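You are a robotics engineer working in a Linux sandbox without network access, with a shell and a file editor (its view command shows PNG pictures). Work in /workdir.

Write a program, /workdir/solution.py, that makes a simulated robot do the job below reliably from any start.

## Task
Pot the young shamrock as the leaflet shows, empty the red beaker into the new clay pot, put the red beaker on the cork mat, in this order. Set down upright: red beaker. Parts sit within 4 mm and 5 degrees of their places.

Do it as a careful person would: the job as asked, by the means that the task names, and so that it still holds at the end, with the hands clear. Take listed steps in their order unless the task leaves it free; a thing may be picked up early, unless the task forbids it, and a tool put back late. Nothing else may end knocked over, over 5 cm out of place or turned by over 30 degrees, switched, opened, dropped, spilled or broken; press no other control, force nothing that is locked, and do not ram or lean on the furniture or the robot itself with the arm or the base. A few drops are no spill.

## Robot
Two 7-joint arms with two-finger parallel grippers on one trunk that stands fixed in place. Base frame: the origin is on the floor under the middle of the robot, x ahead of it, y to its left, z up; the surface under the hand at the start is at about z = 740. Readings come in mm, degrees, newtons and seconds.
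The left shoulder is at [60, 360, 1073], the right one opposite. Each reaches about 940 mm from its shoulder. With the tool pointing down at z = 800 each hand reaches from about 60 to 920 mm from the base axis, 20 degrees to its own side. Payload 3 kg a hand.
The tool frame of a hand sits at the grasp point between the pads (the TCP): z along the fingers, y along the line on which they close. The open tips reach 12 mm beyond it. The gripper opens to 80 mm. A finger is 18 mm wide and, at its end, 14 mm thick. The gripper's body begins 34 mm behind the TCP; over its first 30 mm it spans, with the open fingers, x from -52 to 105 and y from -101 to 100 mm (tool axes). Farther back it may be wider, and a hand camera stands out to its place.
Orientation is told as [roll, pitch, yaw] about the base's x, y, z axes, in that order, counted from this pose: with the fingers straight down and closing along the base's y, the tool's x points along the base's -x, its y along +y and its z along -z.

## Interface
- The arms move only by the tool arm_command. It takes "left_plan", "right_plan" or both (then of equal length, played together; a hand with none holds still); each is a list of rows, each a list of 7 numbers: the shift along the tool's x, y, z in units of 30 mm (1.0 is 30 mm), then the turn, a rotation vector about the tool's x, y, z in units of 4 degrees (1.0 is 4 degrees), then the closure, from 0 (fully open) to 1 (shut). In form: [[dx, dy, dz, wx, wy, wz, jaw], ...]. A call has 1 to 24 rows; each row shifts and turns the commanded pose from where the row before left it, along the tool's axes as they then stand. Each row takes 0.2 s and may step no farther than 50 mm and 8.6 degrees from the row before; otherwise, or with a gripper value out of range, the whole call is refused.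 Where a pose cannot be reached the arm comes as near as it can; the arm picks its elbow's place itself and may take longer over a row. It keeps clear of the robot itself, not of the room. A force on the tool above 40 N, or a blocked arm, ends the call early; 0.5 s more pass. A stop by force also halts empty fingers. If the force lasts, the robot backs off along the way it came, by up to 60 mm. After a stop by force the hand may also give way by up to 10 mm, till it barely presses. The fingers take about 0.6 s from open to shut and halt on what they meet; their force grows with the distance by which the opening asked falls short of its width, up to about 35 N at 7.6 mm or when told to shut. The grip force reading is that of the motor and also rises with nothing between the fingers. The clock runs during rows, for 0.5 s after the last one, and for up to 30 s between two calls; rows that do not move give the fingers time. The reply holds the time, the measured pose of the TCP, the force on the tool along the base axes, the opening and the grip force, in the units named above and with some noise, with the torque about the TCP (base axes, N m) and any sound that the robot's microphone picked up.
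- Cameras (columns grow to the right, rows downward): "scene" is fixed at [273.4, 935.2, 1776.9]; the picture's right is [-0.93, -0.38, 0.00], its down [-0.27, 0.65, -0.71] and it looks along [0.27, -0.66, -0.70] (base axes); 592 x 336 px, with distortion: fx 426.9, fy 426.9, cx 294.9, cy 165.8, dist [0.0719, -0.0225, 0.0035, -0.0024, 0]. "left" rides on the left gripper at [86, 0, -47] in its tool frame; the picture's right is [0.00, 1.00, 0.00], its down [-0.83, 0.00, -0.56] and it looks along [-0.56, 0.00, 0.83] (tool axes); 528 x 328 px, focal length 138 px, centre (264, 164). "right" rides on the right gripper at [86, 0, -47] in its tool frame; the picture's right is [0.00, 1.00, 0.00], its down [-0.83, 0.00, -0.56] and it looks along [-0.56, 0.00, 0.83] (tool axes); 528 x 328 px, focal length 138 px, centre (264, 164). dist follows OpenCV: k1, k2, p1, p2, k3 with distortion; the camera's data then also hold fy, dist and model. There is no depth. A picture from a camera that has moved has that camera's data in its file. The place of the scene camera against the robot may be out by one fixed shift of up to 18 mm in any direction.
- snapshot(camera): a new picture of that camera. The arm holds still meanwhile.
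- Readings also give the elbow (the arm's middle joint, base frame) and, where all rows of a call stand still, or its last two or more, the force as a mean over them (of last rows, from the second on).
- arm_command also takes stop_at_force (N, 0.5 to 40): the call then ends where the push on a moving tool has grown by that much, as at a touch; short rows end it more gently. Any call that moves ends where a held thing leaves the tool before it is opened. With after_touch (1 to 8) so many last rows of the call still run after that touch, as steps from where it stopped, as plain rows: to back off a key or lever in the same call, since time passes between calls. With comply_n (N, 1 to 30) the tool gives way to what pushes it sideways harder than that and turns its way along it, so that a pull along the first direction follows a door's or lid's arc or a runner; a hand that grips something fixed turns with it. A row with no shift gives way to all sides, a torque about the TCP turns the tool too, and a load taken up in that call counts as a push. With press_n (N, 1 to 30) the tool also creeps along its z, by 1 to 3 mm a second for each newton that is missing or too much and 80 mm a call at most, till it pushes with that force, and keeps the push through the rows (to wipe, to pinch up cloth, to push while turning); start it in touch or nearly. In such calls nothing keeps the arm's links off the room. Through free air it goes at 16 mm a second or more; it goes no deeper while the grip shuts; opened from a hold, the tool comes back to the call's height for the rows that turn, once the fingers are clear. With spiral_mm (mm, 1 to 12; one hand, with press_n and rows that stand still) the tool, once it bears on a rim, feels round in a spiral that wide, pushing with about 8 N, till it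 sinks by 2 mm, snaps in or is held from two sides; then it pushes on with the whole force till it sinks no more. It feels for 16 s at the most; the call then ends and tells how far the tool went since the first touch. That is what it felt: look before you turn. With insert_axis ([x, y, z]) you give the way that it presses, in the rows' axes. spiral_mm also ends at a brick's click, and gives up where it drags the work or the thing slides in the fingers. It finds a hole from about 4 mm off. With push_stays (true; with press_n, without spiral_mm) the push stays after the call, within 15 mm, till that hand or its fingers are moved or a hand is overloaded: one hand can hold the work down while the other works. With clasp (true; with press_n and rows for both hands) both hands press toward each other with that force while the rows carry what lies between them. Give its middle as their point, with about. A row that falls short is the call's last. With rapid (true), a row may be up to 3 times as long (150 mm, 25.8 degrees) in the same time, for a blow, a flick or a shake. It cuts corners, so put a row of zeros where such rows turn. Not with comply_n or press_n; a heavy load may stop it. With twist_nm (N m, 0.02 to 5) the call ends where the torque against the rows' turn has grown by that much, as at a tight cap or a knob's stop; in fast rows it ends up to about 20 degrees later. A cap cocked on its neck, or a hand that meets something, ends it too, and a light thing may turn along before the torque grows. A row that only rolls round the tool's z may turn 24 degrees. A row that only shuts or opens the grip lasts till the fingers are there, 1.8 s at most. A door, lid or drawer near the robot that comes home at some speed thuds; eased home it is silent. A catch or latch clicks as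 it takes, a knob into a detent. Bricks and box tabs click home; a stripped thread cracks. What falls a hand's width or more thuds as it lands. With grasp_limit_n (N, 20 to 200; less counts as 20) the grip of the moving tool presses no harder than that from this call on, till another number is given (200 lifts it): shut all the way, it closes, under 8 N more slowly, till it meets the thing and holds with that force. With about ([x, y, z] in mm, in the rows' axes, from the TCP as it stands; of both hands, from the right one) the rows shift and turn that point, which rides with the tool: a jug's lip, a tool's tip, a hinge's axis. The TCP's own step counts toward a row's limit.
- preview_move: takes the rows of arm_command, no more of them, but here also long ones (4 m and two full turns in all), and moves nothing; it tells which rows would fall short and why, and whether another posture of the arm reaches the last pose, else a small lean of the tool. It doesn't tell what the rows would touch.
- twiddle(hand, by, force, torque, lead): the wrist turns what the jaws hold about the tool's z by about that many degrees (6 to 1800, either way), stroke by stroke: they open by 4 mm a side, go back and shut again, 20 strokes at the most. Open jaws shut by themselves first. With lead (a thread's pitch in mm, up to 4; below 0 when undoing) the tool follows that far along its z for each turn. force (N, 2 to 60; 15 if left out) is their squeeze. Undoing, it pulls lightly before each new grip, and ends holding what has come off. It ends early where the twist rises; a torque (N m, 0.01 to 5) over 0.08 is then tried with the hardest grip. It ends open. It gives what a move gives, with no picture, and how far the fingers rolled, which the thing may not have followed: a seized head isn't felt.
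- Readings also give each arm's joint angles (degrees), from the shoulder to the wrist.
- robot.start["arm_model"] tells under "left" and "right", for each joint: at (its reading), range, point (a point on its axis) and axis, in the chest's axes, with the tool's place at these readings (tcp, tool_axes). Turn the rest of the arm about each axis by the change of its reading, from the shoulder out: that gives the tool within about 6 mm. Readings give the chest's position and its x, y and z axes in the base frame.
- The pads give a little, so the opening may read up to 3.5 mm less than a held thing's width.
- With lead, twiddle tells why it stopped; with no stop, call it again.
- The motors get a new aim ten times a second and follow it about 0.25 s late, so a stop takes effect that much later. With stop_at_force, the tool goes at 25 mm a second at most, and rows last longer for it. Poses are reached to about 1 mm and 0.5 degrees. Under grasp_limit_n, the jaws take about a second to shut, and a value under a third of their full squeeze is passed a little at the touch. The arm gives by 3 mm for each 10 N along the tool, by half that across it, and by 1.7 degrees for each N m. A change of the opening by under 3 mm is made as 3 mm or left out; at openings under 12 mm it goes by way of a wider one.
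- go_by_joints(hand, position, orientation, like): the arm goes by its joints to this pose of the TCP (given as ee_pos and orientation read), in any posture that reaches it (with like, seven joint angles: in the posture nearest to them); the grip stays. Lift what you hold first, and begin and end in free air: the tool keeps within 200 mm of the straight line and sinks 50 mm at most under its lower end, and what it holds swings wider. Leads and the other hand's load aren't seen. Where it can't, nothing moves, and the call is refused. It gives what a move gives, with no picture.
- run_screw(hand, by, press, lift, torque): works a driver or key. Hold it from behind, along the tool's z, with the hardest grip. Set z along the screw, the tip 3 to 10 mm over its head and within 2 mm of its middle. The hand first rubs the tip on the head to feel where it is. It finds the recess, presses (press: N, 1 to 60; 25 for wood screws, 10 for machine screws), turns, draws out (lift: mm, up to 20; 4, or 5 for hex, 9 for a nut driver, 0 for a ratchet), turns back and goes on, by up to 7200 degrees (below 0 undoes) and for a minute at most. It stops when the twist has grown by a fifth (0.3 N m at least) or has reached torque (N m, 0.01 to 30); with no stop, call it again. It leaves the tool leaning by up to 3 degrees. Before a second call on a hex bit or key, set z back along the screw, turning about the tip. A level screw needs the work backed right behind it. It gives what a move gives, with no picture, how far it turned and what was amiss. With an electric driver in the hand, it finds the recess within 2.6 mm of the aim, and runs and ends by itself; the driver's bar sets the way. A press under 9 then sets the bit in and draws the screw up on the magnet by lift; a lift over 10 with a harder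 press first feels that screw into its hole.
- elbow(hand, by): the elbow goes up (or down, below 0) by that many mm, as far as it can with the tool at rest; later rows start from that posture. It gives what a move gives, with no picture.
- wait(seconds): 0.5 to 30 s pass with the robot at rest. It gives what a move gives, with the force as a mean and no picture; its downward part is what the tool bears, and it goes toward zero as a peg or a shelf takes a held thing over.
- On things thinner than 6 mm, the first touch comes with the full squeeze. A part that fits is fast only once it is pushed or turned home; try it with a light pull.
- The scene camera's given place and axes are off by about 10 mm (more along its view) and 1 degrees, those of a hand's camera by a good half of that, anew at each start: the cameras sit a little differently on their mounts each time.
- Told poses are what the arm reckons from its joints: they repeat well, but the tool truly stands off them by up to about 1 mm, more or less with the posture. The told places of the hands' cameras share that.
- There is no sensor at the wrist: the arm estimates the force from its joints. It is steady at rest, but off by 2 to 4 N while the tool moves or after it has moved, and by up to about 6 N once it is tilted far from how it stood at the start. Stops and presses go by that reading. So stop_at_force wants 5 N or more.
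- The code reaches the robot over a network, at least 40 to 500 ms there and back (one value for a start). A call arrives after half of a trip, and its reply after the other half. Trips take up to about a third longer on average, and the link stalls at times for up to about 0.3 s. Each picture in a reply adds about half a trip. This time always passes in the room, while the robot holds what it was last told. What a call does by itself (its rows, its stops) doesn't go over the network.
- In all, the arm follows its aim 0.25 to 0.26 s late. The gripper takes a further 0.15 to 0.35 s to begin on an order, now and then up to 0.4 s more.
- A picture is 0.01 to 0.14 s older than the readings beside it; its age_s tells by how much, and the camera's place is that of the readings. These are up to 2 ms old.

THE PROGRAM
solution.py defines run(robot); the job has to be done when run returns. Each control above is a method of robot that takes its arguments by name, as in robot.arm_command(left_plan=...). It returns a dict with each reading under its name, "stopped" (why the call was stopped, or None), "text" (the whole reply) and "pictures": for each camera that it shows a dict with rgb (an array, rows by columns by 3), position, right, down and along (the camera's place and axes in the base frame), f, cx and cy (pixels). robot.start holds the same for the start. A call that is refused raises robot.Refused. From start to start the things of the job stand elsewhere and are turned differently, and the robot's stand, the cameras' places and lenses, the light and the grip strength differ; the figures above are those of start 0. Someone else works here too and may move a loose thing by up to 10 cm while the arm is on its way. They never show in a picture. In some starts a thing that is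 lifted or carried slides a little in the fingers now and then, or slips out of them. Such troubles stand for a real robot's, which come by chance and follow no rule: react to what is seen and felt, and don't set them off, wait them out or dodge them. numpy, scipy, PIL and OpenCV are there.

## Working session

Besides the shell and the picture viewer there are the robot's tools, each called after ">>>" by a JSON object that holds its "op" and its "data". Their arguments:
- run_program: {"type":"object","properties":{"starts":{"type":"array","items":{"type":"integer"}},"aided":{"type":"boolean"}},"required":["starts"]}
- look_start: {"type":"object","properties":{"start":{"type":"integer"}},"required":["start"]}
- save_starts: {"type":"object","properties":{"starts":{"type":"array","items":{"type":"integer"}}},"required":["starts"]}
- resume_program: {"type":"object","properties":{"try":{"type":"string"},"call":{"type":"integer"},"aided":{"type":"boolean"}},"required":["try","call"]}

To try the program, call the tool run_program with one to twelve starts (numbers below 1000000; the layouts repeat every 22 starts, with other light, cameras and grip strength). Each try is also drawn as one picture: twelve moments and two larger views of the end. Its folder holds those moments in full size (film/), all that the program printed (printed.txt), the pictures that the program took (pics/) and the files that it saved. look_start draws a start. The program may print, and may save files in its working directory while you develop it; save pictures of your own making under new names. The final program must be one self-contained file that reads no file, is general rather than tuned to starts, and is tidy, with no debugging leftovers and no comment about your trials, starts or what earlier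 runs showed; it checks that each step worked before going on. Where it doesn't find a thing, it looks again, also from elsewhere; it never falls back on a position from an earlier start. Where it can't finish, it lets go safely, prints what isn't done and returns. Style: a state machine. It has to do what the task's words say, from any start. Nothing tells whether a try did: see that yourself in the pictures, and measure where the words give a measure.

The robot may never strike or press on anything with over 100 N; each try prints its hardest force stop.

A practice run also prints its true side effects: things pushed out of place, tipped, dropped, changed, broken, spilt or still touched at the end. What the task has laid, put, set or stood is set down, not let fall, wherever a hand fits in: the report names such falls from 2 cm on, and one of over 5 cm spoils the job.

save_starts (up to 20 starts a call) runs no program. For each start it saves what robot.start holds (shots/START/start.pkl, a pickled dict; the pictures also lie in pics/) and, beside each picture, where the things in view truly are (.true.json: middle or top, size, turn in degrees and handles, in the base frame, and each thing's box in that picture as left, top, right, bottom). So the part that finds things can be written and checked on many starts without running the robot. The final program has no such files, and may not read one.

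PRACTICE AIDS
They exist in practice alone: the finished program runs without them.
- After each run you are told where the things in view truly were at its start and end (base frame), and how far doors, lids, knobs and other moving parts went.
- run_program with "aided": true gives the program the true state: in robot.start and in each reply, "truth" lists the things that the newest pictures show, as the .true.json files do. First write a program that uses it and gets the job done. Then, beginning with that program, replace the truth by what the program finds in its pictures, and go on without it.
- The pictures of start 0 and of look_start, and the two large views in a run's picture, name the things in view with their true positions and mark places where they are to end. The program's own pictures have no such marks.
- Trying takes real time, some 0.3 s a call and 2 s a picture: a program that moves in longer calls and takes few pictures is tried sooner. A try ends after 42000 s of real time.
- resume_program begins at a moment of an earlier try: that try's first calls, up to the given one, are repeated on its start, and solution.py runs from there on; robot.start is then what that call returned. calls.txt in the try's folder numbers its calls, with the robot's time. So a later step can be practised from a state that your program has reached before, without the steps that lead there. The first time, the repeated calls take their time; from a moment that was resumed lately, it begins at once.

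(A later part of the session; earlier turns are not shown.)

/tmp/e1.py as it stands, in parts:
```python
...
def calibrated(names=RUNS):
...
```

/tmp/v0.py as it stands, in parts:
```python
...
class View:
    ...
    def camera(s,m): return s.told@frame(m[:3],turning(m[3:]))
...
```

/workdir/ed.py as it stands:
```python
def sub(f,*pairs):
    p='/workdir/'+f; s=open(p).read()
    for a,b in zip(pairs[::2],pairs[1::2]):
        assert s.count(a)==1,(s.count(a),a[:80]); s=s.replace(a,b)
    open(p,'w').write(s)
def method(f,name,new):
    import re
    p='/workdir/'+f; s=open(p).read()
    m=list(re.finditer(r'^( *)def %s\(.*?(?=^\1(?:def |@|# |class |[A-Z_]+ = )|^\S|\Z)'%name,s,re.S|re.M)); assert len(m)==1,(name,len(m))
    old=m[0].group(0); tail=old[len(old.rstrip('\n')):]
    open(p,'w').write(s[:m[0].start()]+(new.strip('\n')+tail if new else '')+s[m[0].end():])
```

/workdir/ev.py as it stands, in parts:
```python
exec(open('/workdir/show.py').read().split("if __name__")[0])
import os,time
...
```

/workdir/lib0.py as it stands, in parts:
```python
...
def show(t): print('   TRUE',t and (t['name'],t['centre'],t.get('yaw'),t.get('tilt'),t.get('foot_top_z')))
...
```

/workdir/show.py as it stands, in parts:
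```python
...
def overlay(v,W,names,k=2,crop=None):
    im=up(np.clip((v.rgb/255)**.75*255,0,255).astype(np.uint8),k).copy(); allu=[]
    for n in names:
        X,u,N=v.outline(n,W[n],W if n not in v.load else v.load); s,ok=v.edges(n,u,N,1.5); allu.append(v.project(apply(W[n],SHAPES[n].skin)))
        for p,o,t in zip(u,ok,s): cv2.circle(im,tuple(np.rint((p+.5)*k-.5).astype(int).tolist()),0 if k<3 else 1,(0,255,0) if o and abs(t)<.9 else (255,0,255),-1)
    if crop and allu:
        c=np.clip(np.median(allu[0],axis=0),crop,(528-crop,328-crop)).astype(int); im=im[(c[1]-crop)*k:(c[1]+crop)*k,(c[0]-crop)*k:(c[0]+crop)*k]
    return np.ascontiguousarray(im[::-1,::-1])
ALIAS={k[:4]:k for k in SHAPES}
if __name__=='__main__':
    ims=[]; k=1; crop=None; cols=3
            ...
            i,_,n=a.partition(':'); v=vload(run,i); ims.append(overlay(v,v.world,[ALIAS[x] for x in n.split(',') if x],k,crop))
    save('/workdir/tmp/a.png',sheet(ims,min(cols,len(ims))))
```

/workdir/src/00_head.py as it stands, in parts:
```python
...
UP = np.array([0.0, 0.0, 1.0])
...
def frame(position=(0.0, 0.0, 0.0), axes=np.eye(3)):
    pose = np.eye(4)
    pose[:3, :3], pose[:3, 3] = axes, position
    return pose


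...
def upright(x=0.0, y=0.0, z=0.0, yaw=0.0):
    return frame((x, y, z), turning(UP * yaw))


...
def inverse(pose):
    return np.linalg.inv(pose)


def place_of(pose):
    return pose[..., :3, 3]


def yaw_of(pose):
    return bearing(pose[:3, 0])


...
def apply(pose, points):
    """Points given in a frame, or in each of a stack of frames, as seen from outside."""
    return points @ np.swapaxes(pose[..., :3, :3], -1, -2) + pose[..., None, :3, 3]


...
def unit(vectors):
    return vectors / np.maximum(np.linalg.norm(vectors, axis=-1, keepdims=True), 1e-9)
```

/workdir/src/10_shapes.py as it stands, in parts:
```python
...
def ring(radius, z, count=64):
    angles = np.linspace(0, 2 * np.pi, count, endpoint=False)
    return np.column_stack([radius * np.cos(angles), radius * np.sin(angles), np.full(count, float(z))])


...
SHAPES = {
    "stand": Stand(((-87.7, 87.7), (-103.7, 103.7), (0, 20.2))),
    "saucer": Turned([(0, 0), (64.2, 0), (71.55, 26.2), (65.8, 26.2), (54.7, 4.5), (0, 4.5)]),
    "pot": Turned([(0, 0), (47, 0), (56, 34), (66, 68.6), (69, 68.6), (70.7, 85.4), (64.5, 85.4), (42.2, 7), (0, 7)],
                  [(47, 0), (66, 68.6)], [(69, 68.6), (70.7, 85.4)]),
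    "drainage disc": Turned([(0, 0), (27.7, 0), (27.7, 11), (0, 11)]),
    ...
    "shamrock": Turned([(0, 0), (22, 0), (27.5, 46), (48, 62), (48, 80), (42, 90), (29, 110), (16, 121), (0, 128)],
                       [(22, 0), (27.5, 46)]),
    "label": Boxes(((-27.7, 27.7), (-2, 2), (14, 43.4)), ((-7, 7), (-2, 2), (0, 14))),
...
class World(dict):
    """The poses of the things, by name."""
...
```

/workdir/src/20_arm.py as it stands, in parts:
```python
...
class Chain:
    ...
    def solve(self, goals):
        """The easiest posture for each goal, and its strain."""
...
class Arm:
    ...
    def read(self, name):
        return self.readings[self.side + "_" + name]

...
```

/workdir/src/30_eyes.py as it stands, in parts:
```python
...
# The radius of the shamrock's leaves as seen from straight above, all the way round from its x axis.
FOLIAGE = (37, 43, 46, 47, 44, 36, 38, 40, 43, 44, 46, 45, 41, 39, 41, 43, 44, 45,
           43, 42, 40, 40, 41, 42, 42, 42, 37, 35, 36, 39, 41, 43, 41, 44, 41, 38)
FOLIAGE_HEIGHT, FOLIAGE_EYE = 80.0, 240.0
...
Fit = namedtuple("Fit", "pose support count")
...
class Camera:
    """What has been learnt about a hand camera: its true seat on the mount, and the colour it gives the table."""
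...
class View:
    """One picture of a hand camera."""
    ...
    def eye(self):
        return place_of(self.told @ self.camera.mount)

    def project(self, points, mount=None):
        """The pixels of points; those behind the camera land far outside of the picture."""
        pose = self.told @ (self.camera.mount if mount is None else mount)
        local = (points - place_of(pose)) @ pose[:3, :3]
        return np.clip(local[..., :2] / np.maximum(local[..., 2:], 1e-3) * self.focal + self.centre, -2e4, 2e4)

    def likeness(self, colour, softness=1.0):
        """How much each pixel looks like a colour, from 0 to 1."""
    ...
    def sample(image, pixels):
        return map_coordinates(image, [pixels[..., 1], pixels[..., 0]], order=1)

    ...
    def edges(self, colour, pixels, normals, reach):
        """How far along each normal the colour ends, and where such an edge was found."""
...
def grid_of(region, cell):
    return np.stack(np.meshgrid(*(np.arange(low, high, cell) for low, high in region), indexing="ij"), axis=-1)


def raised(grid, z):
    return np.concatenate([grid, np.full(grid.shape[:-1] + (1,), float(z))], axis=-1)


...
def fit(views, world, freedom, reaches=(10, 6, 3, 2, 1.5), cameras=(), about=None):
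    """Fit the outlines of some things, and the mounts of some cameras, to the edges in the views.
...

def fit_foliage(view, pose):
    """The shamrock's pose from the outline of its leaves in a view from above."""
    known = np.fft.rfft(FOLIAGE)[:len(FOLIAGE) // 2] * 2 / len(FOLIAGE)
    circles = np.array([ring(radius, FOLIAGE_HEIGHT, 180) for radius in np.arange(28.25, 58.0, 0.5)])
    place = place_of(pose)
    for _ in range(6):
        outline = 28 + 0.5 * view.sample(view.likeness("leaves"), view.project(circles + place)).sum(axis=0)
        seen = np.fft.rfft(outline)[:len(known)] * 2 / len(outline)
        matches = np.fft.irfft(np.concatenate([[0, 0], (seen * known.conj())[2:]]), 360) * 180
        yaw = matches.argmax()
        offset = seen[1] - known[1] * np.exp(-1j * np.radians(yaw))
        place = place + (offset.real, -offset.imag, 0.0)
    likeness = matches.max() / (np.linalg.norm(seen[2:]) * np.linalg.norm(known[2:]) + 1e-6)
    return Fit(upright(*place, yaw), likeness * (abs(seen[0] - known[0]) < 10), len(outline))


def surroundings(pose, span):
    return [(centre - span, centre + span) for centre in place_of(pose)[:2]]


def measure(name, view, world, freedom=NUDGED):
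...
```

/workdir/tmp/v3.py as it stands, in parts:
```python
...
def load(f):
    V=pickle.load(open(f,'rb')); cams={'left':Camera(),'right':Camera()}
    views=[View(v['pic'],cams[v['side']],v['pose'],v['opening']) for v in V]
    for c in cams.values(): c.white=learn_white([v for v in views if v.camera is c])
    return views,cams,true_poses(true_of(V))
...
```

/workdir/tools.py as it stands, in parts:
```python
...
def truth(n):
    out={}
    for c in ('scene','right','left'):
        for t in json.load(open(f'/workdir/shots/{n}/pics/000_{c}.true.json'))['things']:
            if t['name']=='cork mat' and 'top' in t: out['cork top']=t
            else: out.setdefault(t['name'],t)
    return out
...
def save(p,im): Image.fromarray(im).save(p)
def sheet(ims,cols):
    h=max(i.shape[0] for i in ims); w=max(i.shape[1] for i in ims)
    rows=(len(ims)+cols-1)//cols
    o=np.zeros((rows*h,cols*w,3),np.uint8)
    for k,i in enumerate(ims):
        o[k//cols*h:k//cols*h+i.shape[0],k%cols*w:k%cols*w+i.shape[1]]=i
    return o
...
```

View /workdir/start0/pics/000_scene.png

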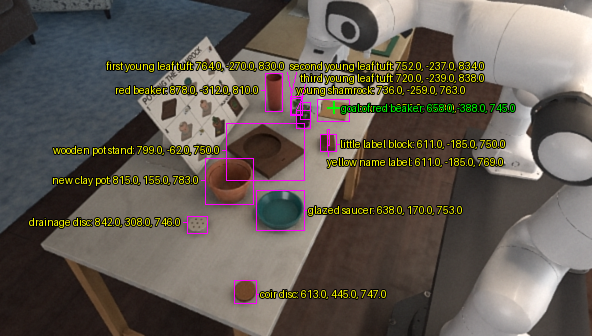

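```bash
cd /workdir && cat > /tmp/g1.py <<'EOF'
exec(open('/workdir/show.py').read().split("if __name__")[0])
def tops():
    out=[]
    for rgb,told,f,c,mount,white,tool,P,run,i in pickle.load(open('/workdir/tmp/tops.pkl','rb')):
        cam=Camera(); cam.mount,cam.white=mount,white
        v=View(dict(rgb=rgb,right=told[:3,0],down=told[:3,1],along=told[:3,2],f=f,cx=c[0]+.5,cy=c[1]+.5),cam,tool,80); v.P,v.run,v.i=P,run,i; out.append(v)
    return out
if __name__=='__main__':
    V=tops(); ims=[]
    for v in V:
        r=fit_foliage(v,v.P); d=(inverse(v.P)@r.pose)
        print(v.run,v.i,'z',v.P[2,3].round(),'sup %.2f'%r.support,np.round(place_of(d)[:2],1),'yaw %.0f'%yaw_of(d),'eye',np.round(apply(inverse(v.P),v.eye[None])[0]))
    for v in [V[0],V[3],V[6],V[8],V[12],V[-1]]:
        g=apply(v.P,raised(grid_of([(-65,65)]*2,.5),80).reshape(-1,3)).reshape(260,260,3); px=v.project(g).astype(np.float32)
        ims.append(np.vstack([np.clip((np.maximum(cv2.remap(v.rgb,px,None,cv2.INTER_CUBIC),0)/255)**.75*255,0,255).astype(np.uint8),np.repeat(cv2.remap(v.likeness('leaves')*255,px,None,cv2.INTER_LINEAR)[...,None],3,2).astype(np.uint8)]))
    save('/workdir/tmp/a.png',np.hstack(ims))
EOF
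python3 /tmp/g1.py
```

```text
036_start4 11 z 740.0 sup 0.96 [ 0.6 -0.7] yaw 1 eye [ -0.  -3. 240.]
036_start4 42 z 784.0 sup 0.83 [ 2.5 -0.8] yaw -0 eye [  2.  -1. 240.]
036_start4 47 z 784.0 sup 0.85 [ 2.8 -0.5] yaw 0 eye [  2.  -3. 240.]
036_start4 52 z 784.0 sup 0.82 [ 2.1 -0.9] yaw -0 eye [  2.  -2. 240.]
037_start2 11 z 740.0 sup 0.91 [ 0.9 -1.8] yaw 1 eye [ -5.   0. 239.]
038_start3 11 z 740.0 sup 0.96 [ 0.1 -1.1] yaw 1 eye [ -4.  -2. 239.]
038_start3 43 z 740.0 sup 0.97 [ 1.  -1.1] yaw 1 eye [ -4.  -0. 238.]
038_start3 50 z 784.0 sup 0.83 [1.1 0.1] yaw -0 eye [  6.   4. 239.]
038_start4 11 z 740.0 sup 0.93 [ 0.2 -0.6] yaw 1 eye [ -1.  -1. 239.]
038_start4 44 z 784.0 sup 0.83 [ 2.9 -1.1] yaw 0 eye [  4.  -3. 239.]
038_start7 11 z 740.0 sup 0.93 [ 0.3 -1.1] yaw 1 eye [  1.   4. 236.]
038_start7 46 z 784.0 sup 0.86 [-0.2  1.5] yaw -2 eye [  1.   4. 237.]
041_start3 11 z 740.0 sup 0.96 [ 0.6 -0.9] yaw 1 eye [ -3.  -2. 239.]
041_start3 46 z 784.0 sup 0.87 [0.9 0.7] yaw -0 eye [  4.   6. 240.]
041_start4 11 z 740.0 sup 0.93 [ 0.4 -0.6] yaw -0 eye [  0.  -2. 240.]
041_start4 43 z 784.0 sup 0.82 [ 2.2 -1. ] yaw 1 eye [ -1.  -4. 240.]
041_start4 50 z 784.0 sup 0.83 [ 2.6 -0.6] yaw 1 eye [  3.  -1. 241.]
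041_start4 57 z 784.0 sup 0.80 [ 2.1 -0.4] yaw 0 eye [  2.  -2. 240.]
041_start4 64 z 784.0 sup 0.86 [ 1.6 -0.1] yaw 0 eye [ -0.  -1. 240.]
041_start4 71 z 784.0 sup 0.85 [ 1.7 -1.2] yaw -0 eye [  4.  -2. 240.]
```

View /workdir/tmp/a.png

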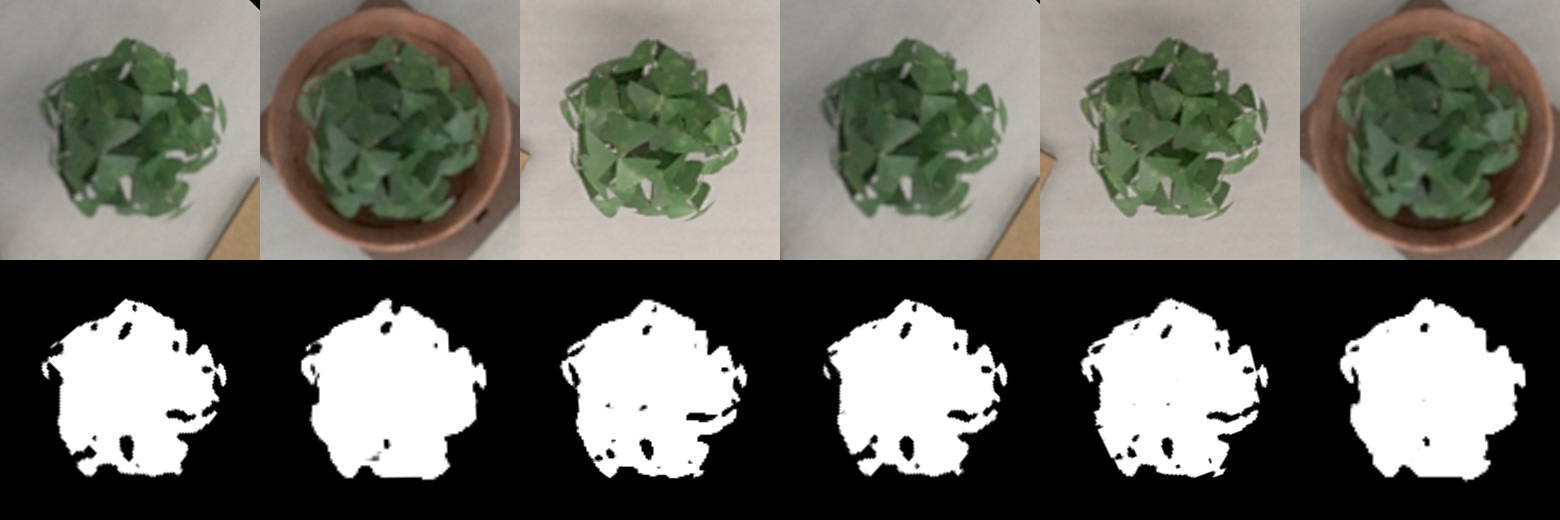

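```bash
cd /workdir && grep -E "shamrock|weigh_up|set_down" runs/041_start4/log.txt | sed -n '1,60p' | cut -c1-170; cat > /tmp/g2.py <<'EOF'
exec(open('/tmp/g1.py').read().split("if __name__=='__main__':\n    V=tops")[0])
V=tops(); ims=[]
def green(v):
    rgb=v.rgb/v.camera.white
    return rgb@np.array([-.31,1,-.69],np.float32)
for v in [V[0],V[3],V[6],V[7],V[10],V[11]]:
    g=apply(v.P,raised(grid_of([(-65,65)]*2,.5),80).reshape(-1,3)).reshape(260,260,3); px=v.project(g).astype(np.float32)
    G=cv2.remap(green(v).astype(np.float32),px,None,cv2.INTER_CUBIC); m=np.median(G[70:190,70:190]); print(m)
    ims.append(np.vstack([np.clip((np.maximum(cv2.remap(v.rgb,px,None,cv2.INTER_CUBIC),0)/255)**.75*255,0,255).astype(np.uint8),np.repeat(np.clip(60+G/m*130,0,255)[...,None],3,2).astype(np.uint8)]))
save('/workdir/tmp/a.png',np.hstack(ims))
EOF
python3 /tmp/g2.py
```

```text
 51.7 #26 examine v11 shamrock True 0.93 e(0.2,0.3,0.0 y0) 
 68.5 #38 weigh_up v15 True o5.4 priore(-1.8,-1.5,0.6 t1/2) s0.90/191 e(0.1,-1.2,-0.3 t2/2) 
 71.7 #40 weigh_up v16 True o5.4 priore(-0.4,-1.5,0.2) s0.90/191 e(-0.4,-1.2,0.4) 
 73.7 #42 weigh_up v17 True o5.4 priore(-0.2,-0.7,0.5) s0.83/189 e(0.1,-1.0,-0.0 t1/0) 
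 81.3 #47 set_down -> check goal z760 TRUEMISS (0.6,-1.7) z746 tilt0 
 94.8 #59 weigh_up v22 True o7.6 priore(0.4,-0.6,0.5 t0/1) s0.94/214 e(-0.1,-0.7,0.2 t0/1) 
 99.1 #61 weigh_up v23 True o7.6 priore(-0.3,-0.2,-0.2) s0.81/214 e(-0.3,-0.2,-0.0) 
108.4 #66 set_down -> check goal z752 TRUEMISS (1.0,-0.8) z752 tilt0 
124.8 #78 weigh_up v28 True o53.5 priore(0.9,-0.5,-0.9) s0.80/115 e(-0.4,-0.5,-0.9) 
129.7 #80 weigh_up v29 True o53.5 priore(-1.3,-0.4,-0.5) s0.91/116 e(-1.3,-0.2,-0.2) 
139.2 #85 set_down -> check goal z789 TRUEMISS (-0.8,0.1) z759 tilt0 
167.4 #103 weigh_up v34 True o53.5 priore(0.0,-0.6,-0.7) s1.00/117 e(-0.4,-0.3,-0.4) 
172.1 #105 weigh_up v35 True o53.5 priore(-0.0,-0.7,0.1) s0.97/116 e(-0.2,-0.5,0.4) 
181.5 #110 set_down -> check goal z787 TRUEMISS (-1.2,-0.8) z771 tilt0 
190.1 #115 choose == shamrock: shamrock right grip0 cost3  (0s cpu)
198.4 #119 confirm v37 shamrock True s0.72/60 e(0.2,0.3,0.0 y0) 
200.5 #121 confirm v38 shamrock True s0.73/60 e(0.2,0.3,0.0 y0) 
202.2 #123 confirm v39 shamrock True s0.74/60 e(0.2,0.3,0.0 y0) 
204.0 #125 confirm v40 shamrock True s0.77/60 e(0.2,0.3,0.0 y0) 
209.1 #129 weigh_up v41 True o35.4 priore(0.6,-2.1,-0.6 y1 t0/1) s0.62/131 e(0.0,-1.4,-3.1 y0 t1/1) 
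214.3 #131 weigh_up v42 True o35.1 priore(0.8,0.1,-3.0 y1 t0/1) s0.57/130 e(2.1,-0.5,-3.6 y1 t1/1) 
225.4 #137 set_down -> check goal z784 TRUEMISS (-0.8,-4.4) z784 tilt0 
230.8 #139 examine v43 shamrock True 0.82 e(-1.7,1.9,0.0 y1) 
230.8 #139 check shamrock TRUEMISS (-0.8,-4.4) z784 tilt0 todo 4  
230.8 #139 choose == shamrock: shamrock right grip0 cost2  (0s cpu)
237.9 #142 confirm v44 shamrock True s0.79/60 e(-1.7,1.9,0.0 y1) 
239.2 #144 confirm v45 shamrock True s0.77/60 e(-1.7,1.9,0.0 y1) 
241.0 #146 confirm v46 shamrock True s0.76/60 e(-1.7,1.9,0.0 y1) 
242.8 #148 confirm v47 shamrock True s0.79/60 e(-1.7,1.9,0.0 y1) 
248.1 #152 weigh_up v48 True o29.2 priore(-2.3,1.3,-0.8 y-1 t0/5) s0.38/130 e(-0.9,-0.7,-0.4 y-0 t2/5) 
249.4 #154 weigh_up v49 True o29.2 priore(-0.5,-2.1,0.2 y-2 t0/5) s0.30/132 e(0.1,-1.5,2.2 y-0 t1/5) 
258.2 #160 set_down -> check goal z784 TRUEMISS (-1.7,0.6) z784 tilt0 
263.7 #162 examine v50 shamrock True 0.83 e(-2.3,1.6,0.0 y1) 
263.7 #162 check shamrock TRUEMISS (-1.7,0.6) z784 tilt0 todo 4  
263.7 #162 choose == shamrock: shamrock right grip0 cost2  (0s cpu)
269.8 #164 confirm v51 shamrock True s0.78/60 e(-2.3,1.6,0.0 y1) 
271.1 #166 confirm v52 shamrock True s0.76/60 e(-2.3,1.6,0.0 y1) 
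273.0 #168 confirm v53 shamrock True s0.76/60 e(-2.3,1.6,0.0 y1) 
274.8 #170 confirm v54 shamrock True s0.78/60 e(-2.3,1.6,0.0 y1) 
280.3 #174 weigh_up v55 True o29.4 priore(-2.4,1.8,-0.9 y-5 t0/5) s0.40/133 e(-1.2,0.8,-0.0 y-4 t2/5) 
281.5 #176 weigh_up v56 True o29.4 priore(-0.4,-1.0,0.3 y-5 t0/5) s0.38/133 e(-1.1,-0.9,1.0 y-4 t1/5) 
290.9 #182 set_down -> check goal z784 TRUEMISS (-1.2,-0.8) z784 tilt0 
296.5 #184 examine v57 shamrock True 0.80 e(-1.9,1.1,0.0 y0) 
296.5 #184 check shamrock TRUEMISS (-1.2,-0.8) z784 tilt0 todo 4  
296.5 #184 choose == shamrock: shamrock right grip0 cost2  (0s cpu)
302.5 #186 confirm v58 shamrock True s0.76/60 e(-1.9,1.1,0.0 y0) 
303.9 #188 confirm v59 shamrock True s0.77/60 e(-1.9,1.1,0.0 y0) 
305.6 #190 confirm v60 shamrock True s0.73/60 e(-1.9,1.1,0.0 y0) 
307.4 #192 confirm v61 shamrock True s0.80/60 e(-1.9,1.1,0.0 y0) 
312.7 #196 weigh_up v62 True o35.4 priore(1.2,0.1,-0.0 y3 t0/1) s0.29/133 e(0.7,-1.5,0.9 y3 t1/1) 
313.9 #198 weigh_up v63 True o35.4 priore(0.5,0.8,-0.4 y3 t0/1) s0.33/134 e(0.0,-0.8,0.5 y3 t1/1) 
322.9 #204 set_down -> check goal z784 TRUEMISS (-3.5,-0.8) z784 tilt0 
328.4 #206 examine v64 shamrock True 0.86 e(-1.5,0.9,0.0 y0) 
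328.4 #206 check shamrock TRUEMISS (-3.5,-0.8) z784 tilt0 todo 4  
328.4 #206 choose == shamrock: shamrock right grip0 cost2  (0s cpu)
334.4 #208 confirm v65 shamrock True s0.77/60 e(-1.5,0.9,0.0 y0) 
335.8 #210 confirm v66 shamrock True s0.78/60 e(-1.5,0.9,0.0 y0) 
337.5 #212 confirm v67 shamrock True s0.77/60 e(-1.5,0.9,0.0 y0) 
339.5 #214 confirm v68 shamrock True s0.76/60 e(-1.5,0.9,0.0 y0) 
344.8 #218 weigh_up v69 True o33.8 priore(-0.6,0.1,-1.1 y-0 t0/2) s0.48/133 e(-1.1,0.0,-0.3 y0 t0/2) 
0.13850752
0.12346398
0.19639897
0.16021909
0.14573301
0.13847256
```

View /workdir/tmp/a.png

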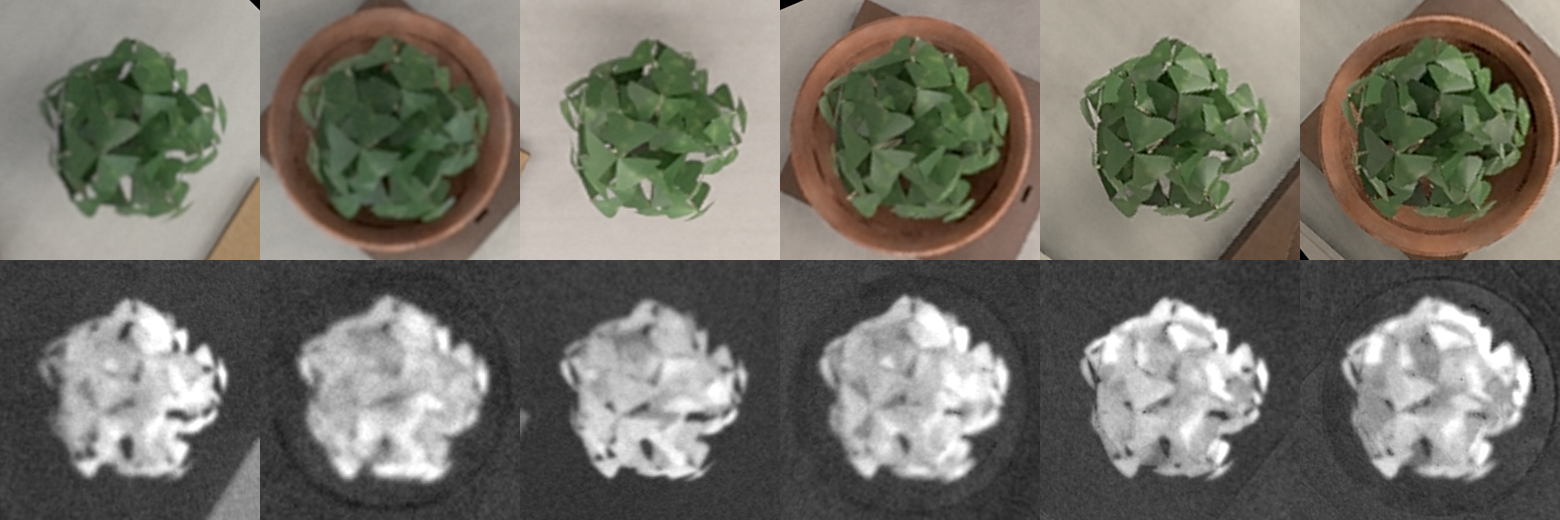

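```bash
cd /workdir && cat > /tmp/g3.py <<'EOF'
exec(open('/tmp/g1.py').read().split("if __name__=='__main__':\n    V=tops")[0])
V=tops()
RAD=np.arange(28.25,58,.5)
def cover(v,place,lo,hi,H,w,yaw=0):
    G=((v.rgb/v.camera.white)@np.array(w)).astype(np.float32)
    circles=np.array([apply(upright(yaw=yaw),ring(r,H,180)) for r in RAD])
    s=v.sample(G,v.project(circles+place)); m=np.median(s[:16])
    return np.clip((s/m-lo)/(hi-lo),0,1)
def outl(v,place,cfg,yaw=0):
    lo,hi,H,w,mode=cfg; c=cover(v,place,lo,hi,H,w,yaw)
    if mode=='fill': c=np.maximum.accumulate(c[::-1],axis=0)
    return 28+.5*c.sum(0)
def fitf(v,place,cfg,known):
    for _ in range(6):
        o=outl(v,place,cfg); seen=np.fft.rfft(o)[:len(known)]*2/len(o)
        matches=np.fft.irfft(np.concatenate([[0,0],(seen*known.conj())[2:]]),360)*180; yaw=matches.argmax()
        off=seen[1]-known[1]*np.exp(-1j*np.radians(yaw)); place=place+(off.real,-off.imag,0)
    return upright(*place,yaw),matches.max()/(np.linalg.norm(seen[2:])*np.linalg.norm(known[2:]))
if __name__=='__main__':
  for mode in ('sum','fill'):
    for lo,hi in ((.2,.8),(.3,.6),(.2,.5),(.15,.35)):
      for H in (80,):
        cfg=(lo,hi,H,(-.31,1,-.69),mode)
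        T=np.mean([outl(v,place_of(v.P),cfg,yaw_of(v.P)) for v in V],0); known=np.fft.rfft(T)[:18]*2/180
        E=[];S=[]
        for v in V:
            P,s=fitf(v,place_of(v.P)+(3,-2,0),cfg,known); d=inverse(v.P)@P; E.append([*place_of(d)[:2],yaw_of(d)]); S.append(s)
        E=np.array(E); pot=np.array([v.P[2,3]>750 for v in V])
        print(mode,lo,hi,H,'rms %.2f max %.2f yaw %.1f sup %.2f'%(np.sqrt((E[:,:2]**2).sum(1).mean()),np.hypot(*E.T[:2]).max(),np.abs(E[:,2]).max(),min(S)),'table',E[~pot].mean(0).round(1),'pot',E[pot].mean(0).round(1),E[pot].std(0).round(1))
EOF
python3 /tmp/g3.py
```

```text
sum 0.2 0.8 80 rms 1.40 max 3.84 yaw 2.0 sup 0.85 table [-0.6 -0.2  0.2] pot [ 0.4  0.1 -0.4] [0.7 0.7 0.5]
sum 0.3 0.6 80 rms 1.14 max 2.76 yaw 1.0 sup 0.90 table [-0.5 -0.   0.1] pot [ 0.3  0.  -0.2] [0.6 0.6 0.4]
sum 0.2 0.5 80 rms 0.98 max 2.10 yaw 1.0 sup 0.93 table [-0.6 -0.  -0.4] pot [0.3 0.  0.1] [0.5 0.6 0.3]
sum 0.15 0.35 80 rms 0.88 max 1.74 yaw 1.0 sup 0.95 table [-0.6 -0.  -0.5] pot [0.3 0.  0.1] [0.5 0.6 0.3]
fill 0.2 0.8 80 rms 1.01 max 2.33 yaw 1.0 sup 0.91 table [-0.3  0.1 -0.4] pot [ 0.2 -0.1  0.2] [0.5 0.6 0.4]
fill 0.3 0.6 80 rms 0.87 max 1.81 yaw 1.0 sup 0.95 table [-0.3  0.1 -0.4] pot [ 0.2 -0.   0.2] [0.5 0.5 0.4]
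fill 0.2 0.5 80 rms 0.79 max 1.54 yaw 1.0 sup 0.97 table [-0.4  0.  -0.4] pot [0.2 0.  0.2] [0.5 0.5 0.4]
fill 0.15 0.35 80 rms 0.79 max 1.81 yaw 1.0 sup 0.97 table [-0.4 -0.  -0.2] pot [0.3 0.  0.1] [0.5 0.6 0.5]
```

```bash
cd /workdir && cat > /tmp/g4.py <<'EOF'
exec(open('/tmp/g3.py').read().split("if __name__=='__main__':\n  for mode")[0])
def cover(v,place,lo,hi,H,w,yaw=0):
    G=((v.rgb/v.camera.white)@np.array(w)).astype(np.float32)*cv2.dilate(v.likeness('leaves'),np.ones((5,5)))
    circles=np.array([apply(upright(yaw=yaw),ring(r,H,180)) for r in RAD])
    s=v.sample(G,v.project(circles+place)); m=np.median(s[:16])
    return np.clip((s/m-lo)/(hi-lo),0,1)
for H in (70,80,90):
        cfg=(.2,.5,H,(-.31,1,-.69),'fill')
        T=np.mean([outl(v,place_of(v.P),cfg,yaw_of(v.P)) for v in V],0); F=np.fft.rfft(T)[:18]; T36=np.fft.irfft(np.append(F,0),36)*36/180; known=np.fft.rfft(T36.round(1))[:18]*2/36
        E=[];S=[]
        for v in V:
            P,s=fitf(v,place_of(v.P)+(9,-7,0),cfg,known); d=inverse(v.P)@P; E.append([*place_of(d)[:2],yaw_of(d)]); S.append(s)
            if H==80: print(v.run,v.i,v.P[2,3].round(),np.round(E[-1],1),'world',place_of(P-v.P)[:2].round(1),'%.2f'%s)
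        E=np.array(E); pot=np.array([v.P[2,3]>750 for v in V])
        print(H,'rms %.2f max %.2f yaw %.1f sup %.2f'%(np.sqrt((E[:,:2]**2).sum(1).mean()),np.hypot(*E.T[:2]).max(),np.abs(E[:,2]).max(),min(S)),'table',E[~pot].mean(0).round(1),'pot',E[pot].mean(0).round(1),E[pot].std(0).round(1))
        if H==80: print(T36.round(1).tolist())
EOF
python3 /tmp/g4.py
```

```text
70 rms 0.82 max 1.60 yaw 1.0 sup 0.97 table [-0.2 -0.  -0.4] pot [0.2 0.  0.1] [0.6 0.5 0.5]
036_start4 11 740.0 [-0.3  0.6 -0. ] world [-0.3 -0.6] 0.97
036_start4 42 784.0 [ 0.6 -0.4 -0. ] world [-0.4  0.6] 0.99
036_start4 47 784.0 [ 0.9 -0.1  0. ] world [-0.9  0.3] 0.98
036_start4 52 784.0 [ 0.2 -0.5 -0. ] world [0.  0.5] 0.99
037_start2 11 740.0 [-0.6 -1.4  0. ] world [-0.3 -1.5] 0.97
038_start3 11 740.0 [-0.7 -0.5  0. ] world [0.7 0.5] 0.99
038_start3 43 740.0 [ 0.2 -0.4 -0. ] world [-0.2  0.4] 0.99
038_start3 50 784.0 [-0.2  0.5 -0. ] world [-0.4 -0.4] 0.99
038_start4 11 740.0 [-0.4  0.8 -1. ] world [-0.5 -0.8] 0.99
038_start4 44 784.0 [ 1.  -0.7  0. ] world [-0.8  1. ] 0.98
038_start7 11 740.0 [-0.8  0.1 -0. ] world [-0.6 -0.5] 0.99
038_start7 46 784.0 [-0.8  1.4 -1. ] world [-1.7  0.3] 0.98
041_start3 11 740.0 [-0.3 -0.1 -1. ] world [0.3 0.1] 0.99
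041_start3 46 784.0 [-0.3  0.6  1. ] world [-0.4 -0.5] 0.99
041_start4 11 740.0 [-0.2  0.6 -0. ] world [-0.4 -0.5] 0.98
041_start4 43 784.0 [ 0.3 -0.4  1. ] world [-0.1  0.5] 0.99
041_start4 50 784.0 [ 0.8  0.  -0. ] world [-0.7  0.2] 0.99
041_start4 57 784.0 [0.2 0.1 1. ] world [-0.2 -0. ] 0.98
041_start4 64 784.0 [0.2 0.3 0. ] world [-0.3 -0.2] 0.99
041_start4 71 784.0 [ 0.  -0.6 -0. ] world [0.2 0.6] 0.98
80 rms 0.84 max 1.68 yaw 1.0 sup 0.97 table [-0.4 -0.  -0.3] pot [0.2 0.  0.2] [0.5 0.6 0.6]
[44.4, 44.8, 47.8, 50.5, 46.5, 38.8, 41.4, 46.0, 45.5, 47.9, 50.1, 47.5, 43.4, 39.4, 41.7, 42.0, 43.2, 44.2, 46.5, 43.8, 39.9, 41.7, 42.4, 43.8, 46.6, 47.7, 44.9, 37.7, 37.9, 42.5, 43.0, 44.0, 45.8, 50.0, 42.9, 41.6]
90 rms 0.92 max 1.84 yaw 1.0 sup 0.97 table [-0.5 -0.  -0.3] pot [0.3 0.  0.2] [0.5 0.7 0.6]
```

```bash
cd /workdir && python3 - <<'EOF'
from ed import *
sub('src/30_eyes.py','''FOLIAGE = (37, 43, 46, 47, 44, 36, 38, 40, 43, 44, 46, 45, 41, 39, 41, 43, 44, 45,
           43, 42, 40, 40, 41, 42, 42, 42, 37, 35, 36, 39, 41, 43, 41, 44, 41, 38)''','''FOLIAGE = (44.4, 44.8, 47.8, 50.5, 46.5, 38.8, 41.4, 46.0, 45.5, 47.9, 50.1, 47.5, 43.4, 39.4, 41.7, 42.0, 43.2, 44.2,
           46.5, 43.8, 39.9, 41.7, 42.4, 43.8, 46.6, 47.7, 44.9, 37.7, 37.9, 42.5, 43.0, 44.0, 45.8, 50.0, 42.9, 41.6)''')
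method('src/30_eyes.py','fit_foliage','''
def fit_foliage(view, pose):
    """The shamrock's pose from the outline of its leaves in a view from above."""
    known = np.fft.rfft(FOLIAGE)[:len(FOLIAGE) // 2] * 2 / len(FOLIAGE)
    circles = np.array([ring(radius, FOLIAGE_HEIGHT, 180) for radius in np.arange(28.25, 58.0, 0.5)])
    # This measure of green is blind to both the grey of the table and the red of the pot.
    green = view.rgb / view.camera.white @ (-0.31, 1.0, -0.69) * cv2.dilate(view.likeness("leaves"), np.ones((5, 5)))
    place = place_of(pose)
    for _ in range(6):
        rays = view.sample(green, view.project(circles + place))
        covered = np.clip((rays / max(np.median(rays[:16]), 0.03) - 0.2) / 0.3, 0.0, 1.0)
        outline = 28 + 0.5 * np.maximum.accumulate(covered[::-1]).sum(axis=0)
        seen = np.fft.rfft(outline)[:len(known)] * 2 / len(outline)
        matches = np.fft.irfft(np.concatenate([[0, 0], (seen * known.conj())[2:]]), 360) * 180
        yaw = matches.argmax()
        offset = seen[1] - known[1] * np.exp(-1j * np.radians(yaw))
        place = place + (offset.real, -offset.imag, 0.0)
    likeness = matches.max() / (np.linalg.norm(seen[2:]) * np.linalg.norm(known[2:]) + 1e-6)
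    return Fit(upright(*place, yaw), likeness ** 2 * (abs(seen[0] - known[0]) < 10), len(outline))
''')
sub('src/10_shapes.py','[(22, 0), (27.5, 46)]),','[(22.5, 0), (28, 46)]),')
EOF
python3 /tmp/g1.py | cut -c1-70 | head -20; python3 show.py k=5 crop=40 cols=4 041_start4 41:sham 42:sham 48:sham 62:sham 038_start3 48:sham 49:sham 038_start7 44:sham 45:sham
```

```text
036_start4 11 z 740.0 sup 0.95 [-0.3  0.6] yaw -0 eye [ -0.  -3. 240.]
036_start4 42 z 784.0 sup 0.98 [ 0.6 -0.4] yaw -0 eye [  2.  -1. 240.]
036_start4 47 z 784.0 sup 0.97 [ 0.9 -0.1] yaw 0 eye [  2.  -3. 240.]
036_start4 52 z 784.0 sup 0.98 [ 0.2 -0.5] yaw -0 eye [  2.  -2. 240.]
037_start2 11 z 740.0 sup 0.94 [-0.6 -1.4] yaw 0 eye [ -5.   0. 239.]
038_start3 11 z 740.0 sup 0.98 [-0.7 -0.5] yaw 0 eye [ -4.  -2. 239.]
038_start3 43 z 740.0 sup 0.98 [ 0.2 -0.4] yaw -0 eye [ -4.  -0. 238.]
038_start3 50 z 784.0 sup 0.97 [-0.2  0.5] yaw -0 eye [  6.   4. 239.]
038_start4 11 z 740.0 sup 0.97 [-0.4  0.8] yaw -1 eye [ -1.  -1. 239.]
038_start4 44 z 784.0 sup 0.97 [ 1.  -0.7] yaw 0 eye [  4.  -3. 239.]
038_start7 11 z 740.0 sup 0.97 [-0.8  0.1] yaw -0 eye [  1.   4. 236.]
038_start7 46 z 784.0 sup 0.95 [-0.8  1.4] yaw -1 eye [  1.   4. 237.]
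041_start3 11 z 740.0 sup 0.98 [-0.3 -0.1] yaw -1 eye [ -3.  -2. 239.]
041_start3 46 z 784.0 sup 0.97 [-0.3  0.6] yaw 1 eye [  4.   6. 240.]
041_start4 11 z 740.0 sup 0.96 [-0.2  0.6] yaw -0 eye [  0.  -2. 240.]
041_start4 43 z 784.0 sup 0.98 [ 0.3 -0.4] yaw 1 eye [ -1.  -4. 240.]
041_start4 50 z 784.0 sup 0.98 [0.8 0. ] yaw -0 eye [  3.  -1. 241.]
041_start4 57 z 784.0 sup 0.97 [0.2 0.1] yaw 1 eye [  2.  -2. 240.]
041_start4 64 z 784.0 sup 0.98 [0.2 0.3] yaw 0 eye [ -0.  -1. 240.]
041_start4 71 z 784.0 sup 0.97 [ 0.  -0.6] yaw -0 eye [  4.  -2. 240.]
```

View /workdir/tmp/a.png

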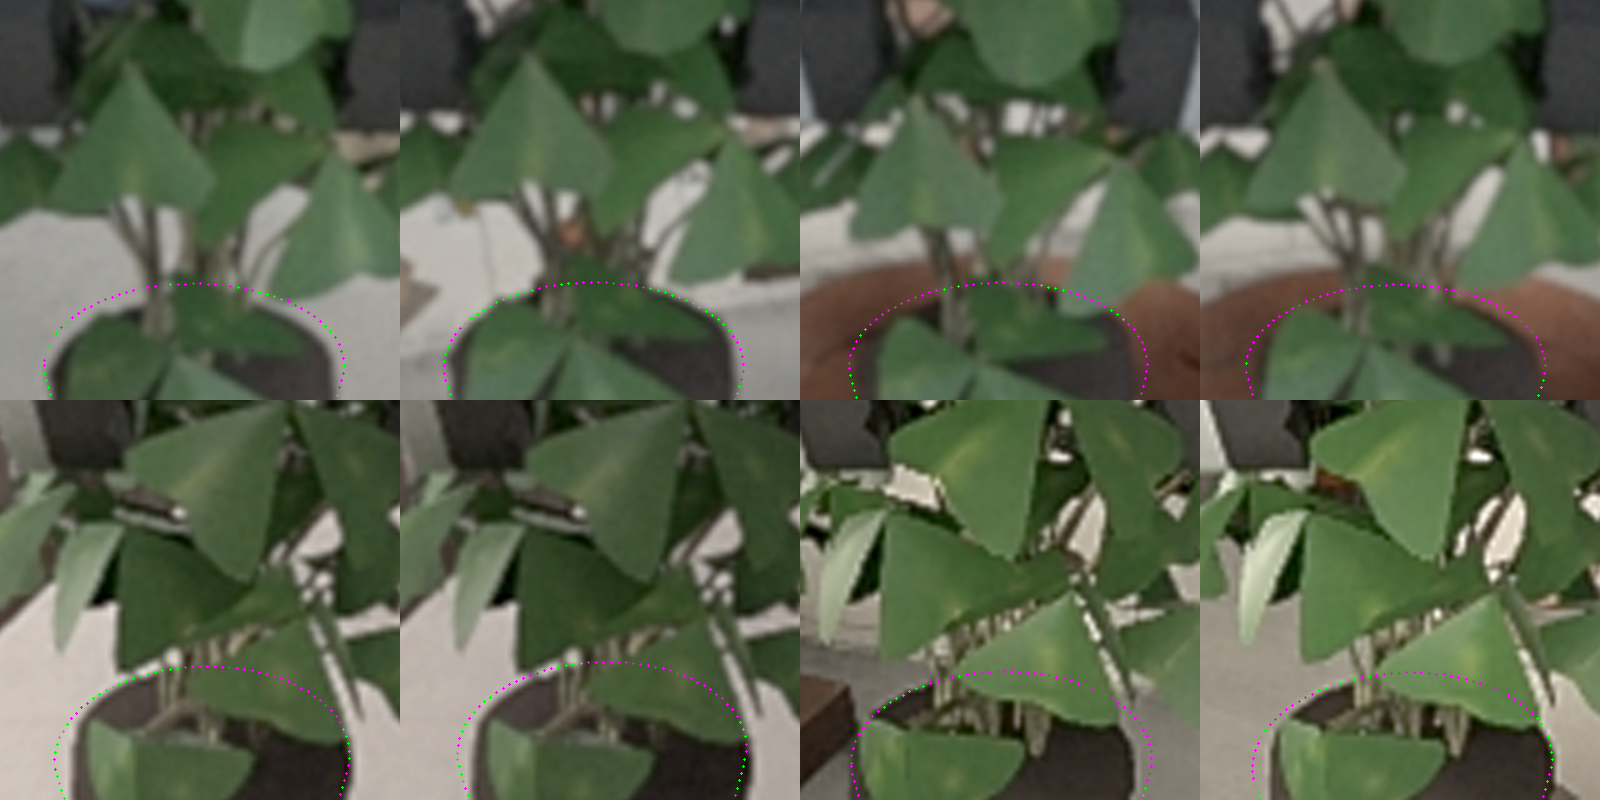

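```bash
cd /workdir && cat > /tmp/g5.py <<'EOF'
exec(open('/tmp/e1.py').read().split("if __name__=='__main__':\n    V=")[0])
V=[v for v in calibrated() if 'shamrock' in v.load]; print(len(V)); n='shamrock'
pickle.dump([(v.rgb.astype(np.uint8),v.told,v.focal,v.centre,v.camera.mount,v.camera.white,v.tool,v.W[n],v.run,v.i,v.opening,v.load[n],v.truth[n]['tilt']) for v in V],open('/workdir/tmp/helds.pkl','wb'))
ims=[]
for v in V[::max(1,len(V)//8)][:8]:
    k=4; im=overlay(v,v.W,[n],k); c=v.project(apply(v.W[n],UP[None]*25))[0]; c=((np.array([528,328])-c)*k).astype(int)
    im=np.pad(im,((200,200),(200,200),(0,0))); ims.append(im[c[1]:c[1]+400,c[0]:c[0]+400]); print(v.run,v.i,v.truth[n]['tilt'],np.round(apply(inverse(v.W[n]),v.eye[None])[0]))
save('/workdir/tmp/a.png',sheet(ims,4))
EOF
python3 /tmp/g5.py
```

```text
26
036_start4 39 0 [106.  23. 117.]
036_start4 45 5 [114.   4. 116.]
036_start4 51 3 [111.  11. 116.]
038_start3 49 5 [-103.   25.  125.]
038_start7 44 3 [-103.   26.  122.]
041_start3 45 2 [-100.   29.  126.]
041_start4 48 5 [112.  13. 117.]
041_start4 56 5 [111.   4. 117.]
```

View /workdir/tmp/a.png

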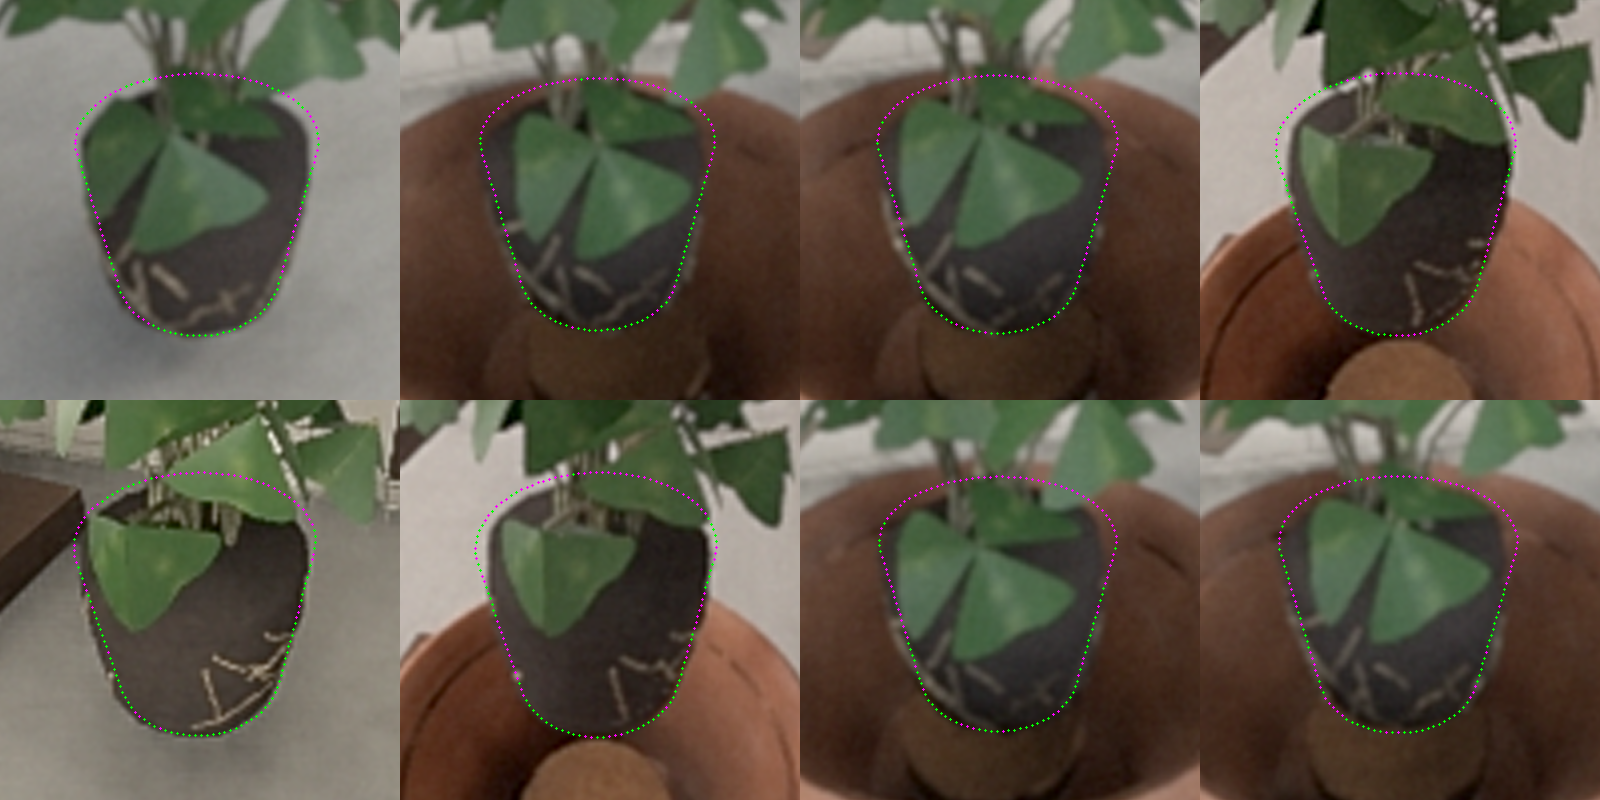

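```bash
cd /workdir && cat > /tmp/g6.py <<'EOF'
exec(open('/workdir/show.py').read().split("if __name__")[0])
n='shamrock'
def helds():
    out=[]
    for rgb,told,f,c,mount,white,tool,P,run,i,o,prior,tilt in pickle.load(open('/workdir/tmp/helds.pkl','rb')):
        cam=Camera(); cam.mount,cam.white=mount,white
        v=View(dict(rgb=rgb,right=told[:3,0],down=told[:3,1],along=told[:3,2],f=f,cx=c[0]+.5,cy=c[1]+.5),cam,tool,o,World({n:prior})); v.P,v.run,v.i,v.tilt=P,run,i,tilt; out.append(v)
    return out
V=helds()
def sethull(prof): SHAPES[n].hulls=[np.vstack([ring(*c) for c in prof])]
if __name__=='__main__':
    Z=np.array([0,5,18,32,40,46.]); R=np.array([21.5,23.5,25.5,27,26.5,24])
    for it in range(8):
        sethull(list(zip(R,Z))); A=[];b=[];S=[]
        for v in V:
            t=max(v.tilt,.5); r=fit([v],World({n:v.P}),{n:(.1,.1,.1,t*.7,t*.7,0)},(3,2,1.5),about=v.P@frame((0,0,23)))[n]; S.append(r.support)
            X,u,N=v.outline(n,r.pose,World()); s,ok=v.edges(n,u,N,2.5)
            for k in range(len(Z)): pass
            W=np.array([np.interp(X[:,2],Z,np.eye(len(Z))[k]) for k in range(len(Z))]).T
            g=np.sum((v.project(apply(r.pose,X+unit(X*(1,1,0))*.1))-u)*N,1)/.1
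            A.append((W*g[:,None])[ok]); b.append(s[ok])
        A=np.vstack(A); b=np.concatenate(b); x=np.zeros(len(Z))
        for _ in range(5):
            w=1/(1+((A@x-b)/.6)**2); x=np.linalg.solve((A.T*w)@A+3*np.eye(len(Z)),(A.T*w)@b)
        R=R+x; print(R.round(1),'sup %.2f'%np.mean(S),(A!=0).sum(0))
EOF
python3 /tmp/g6.py
```

```text
[22.1 23.9 25.9 27.2 27.  24.5] sup 0.54 [704 596 694 664 512 583]
[22.3 24.1 26.1 27.2 27.2 24.7] sup 0.61 [764 569 700 655 543 618]
[22.4 24.1 26.3 27.2 27.2 24.7] sup 0.61 [772 560 728 625 549 615]
[22.4 24.1 26.3 27.2 27.2 24.7] sup 0.61 [778 544 743 610 552 617]
[22.4 24.1 26.3 27.1 27.2 24.7] sup 0.61 [780 552 739 609 552 615]
[22.4 24.1 26.3 27.1 27.2 24.7] sup 0.61 [777 546 745 608 552 615]
[22.4 24.1 26.3 27.1 27.2 24.7] sup 0.61 [779 550 740 608 555 617]
[22.4 24.1 26.3 27.2 27.2 24.7] sup 0.61 [778 546 744 608 553 616]
```

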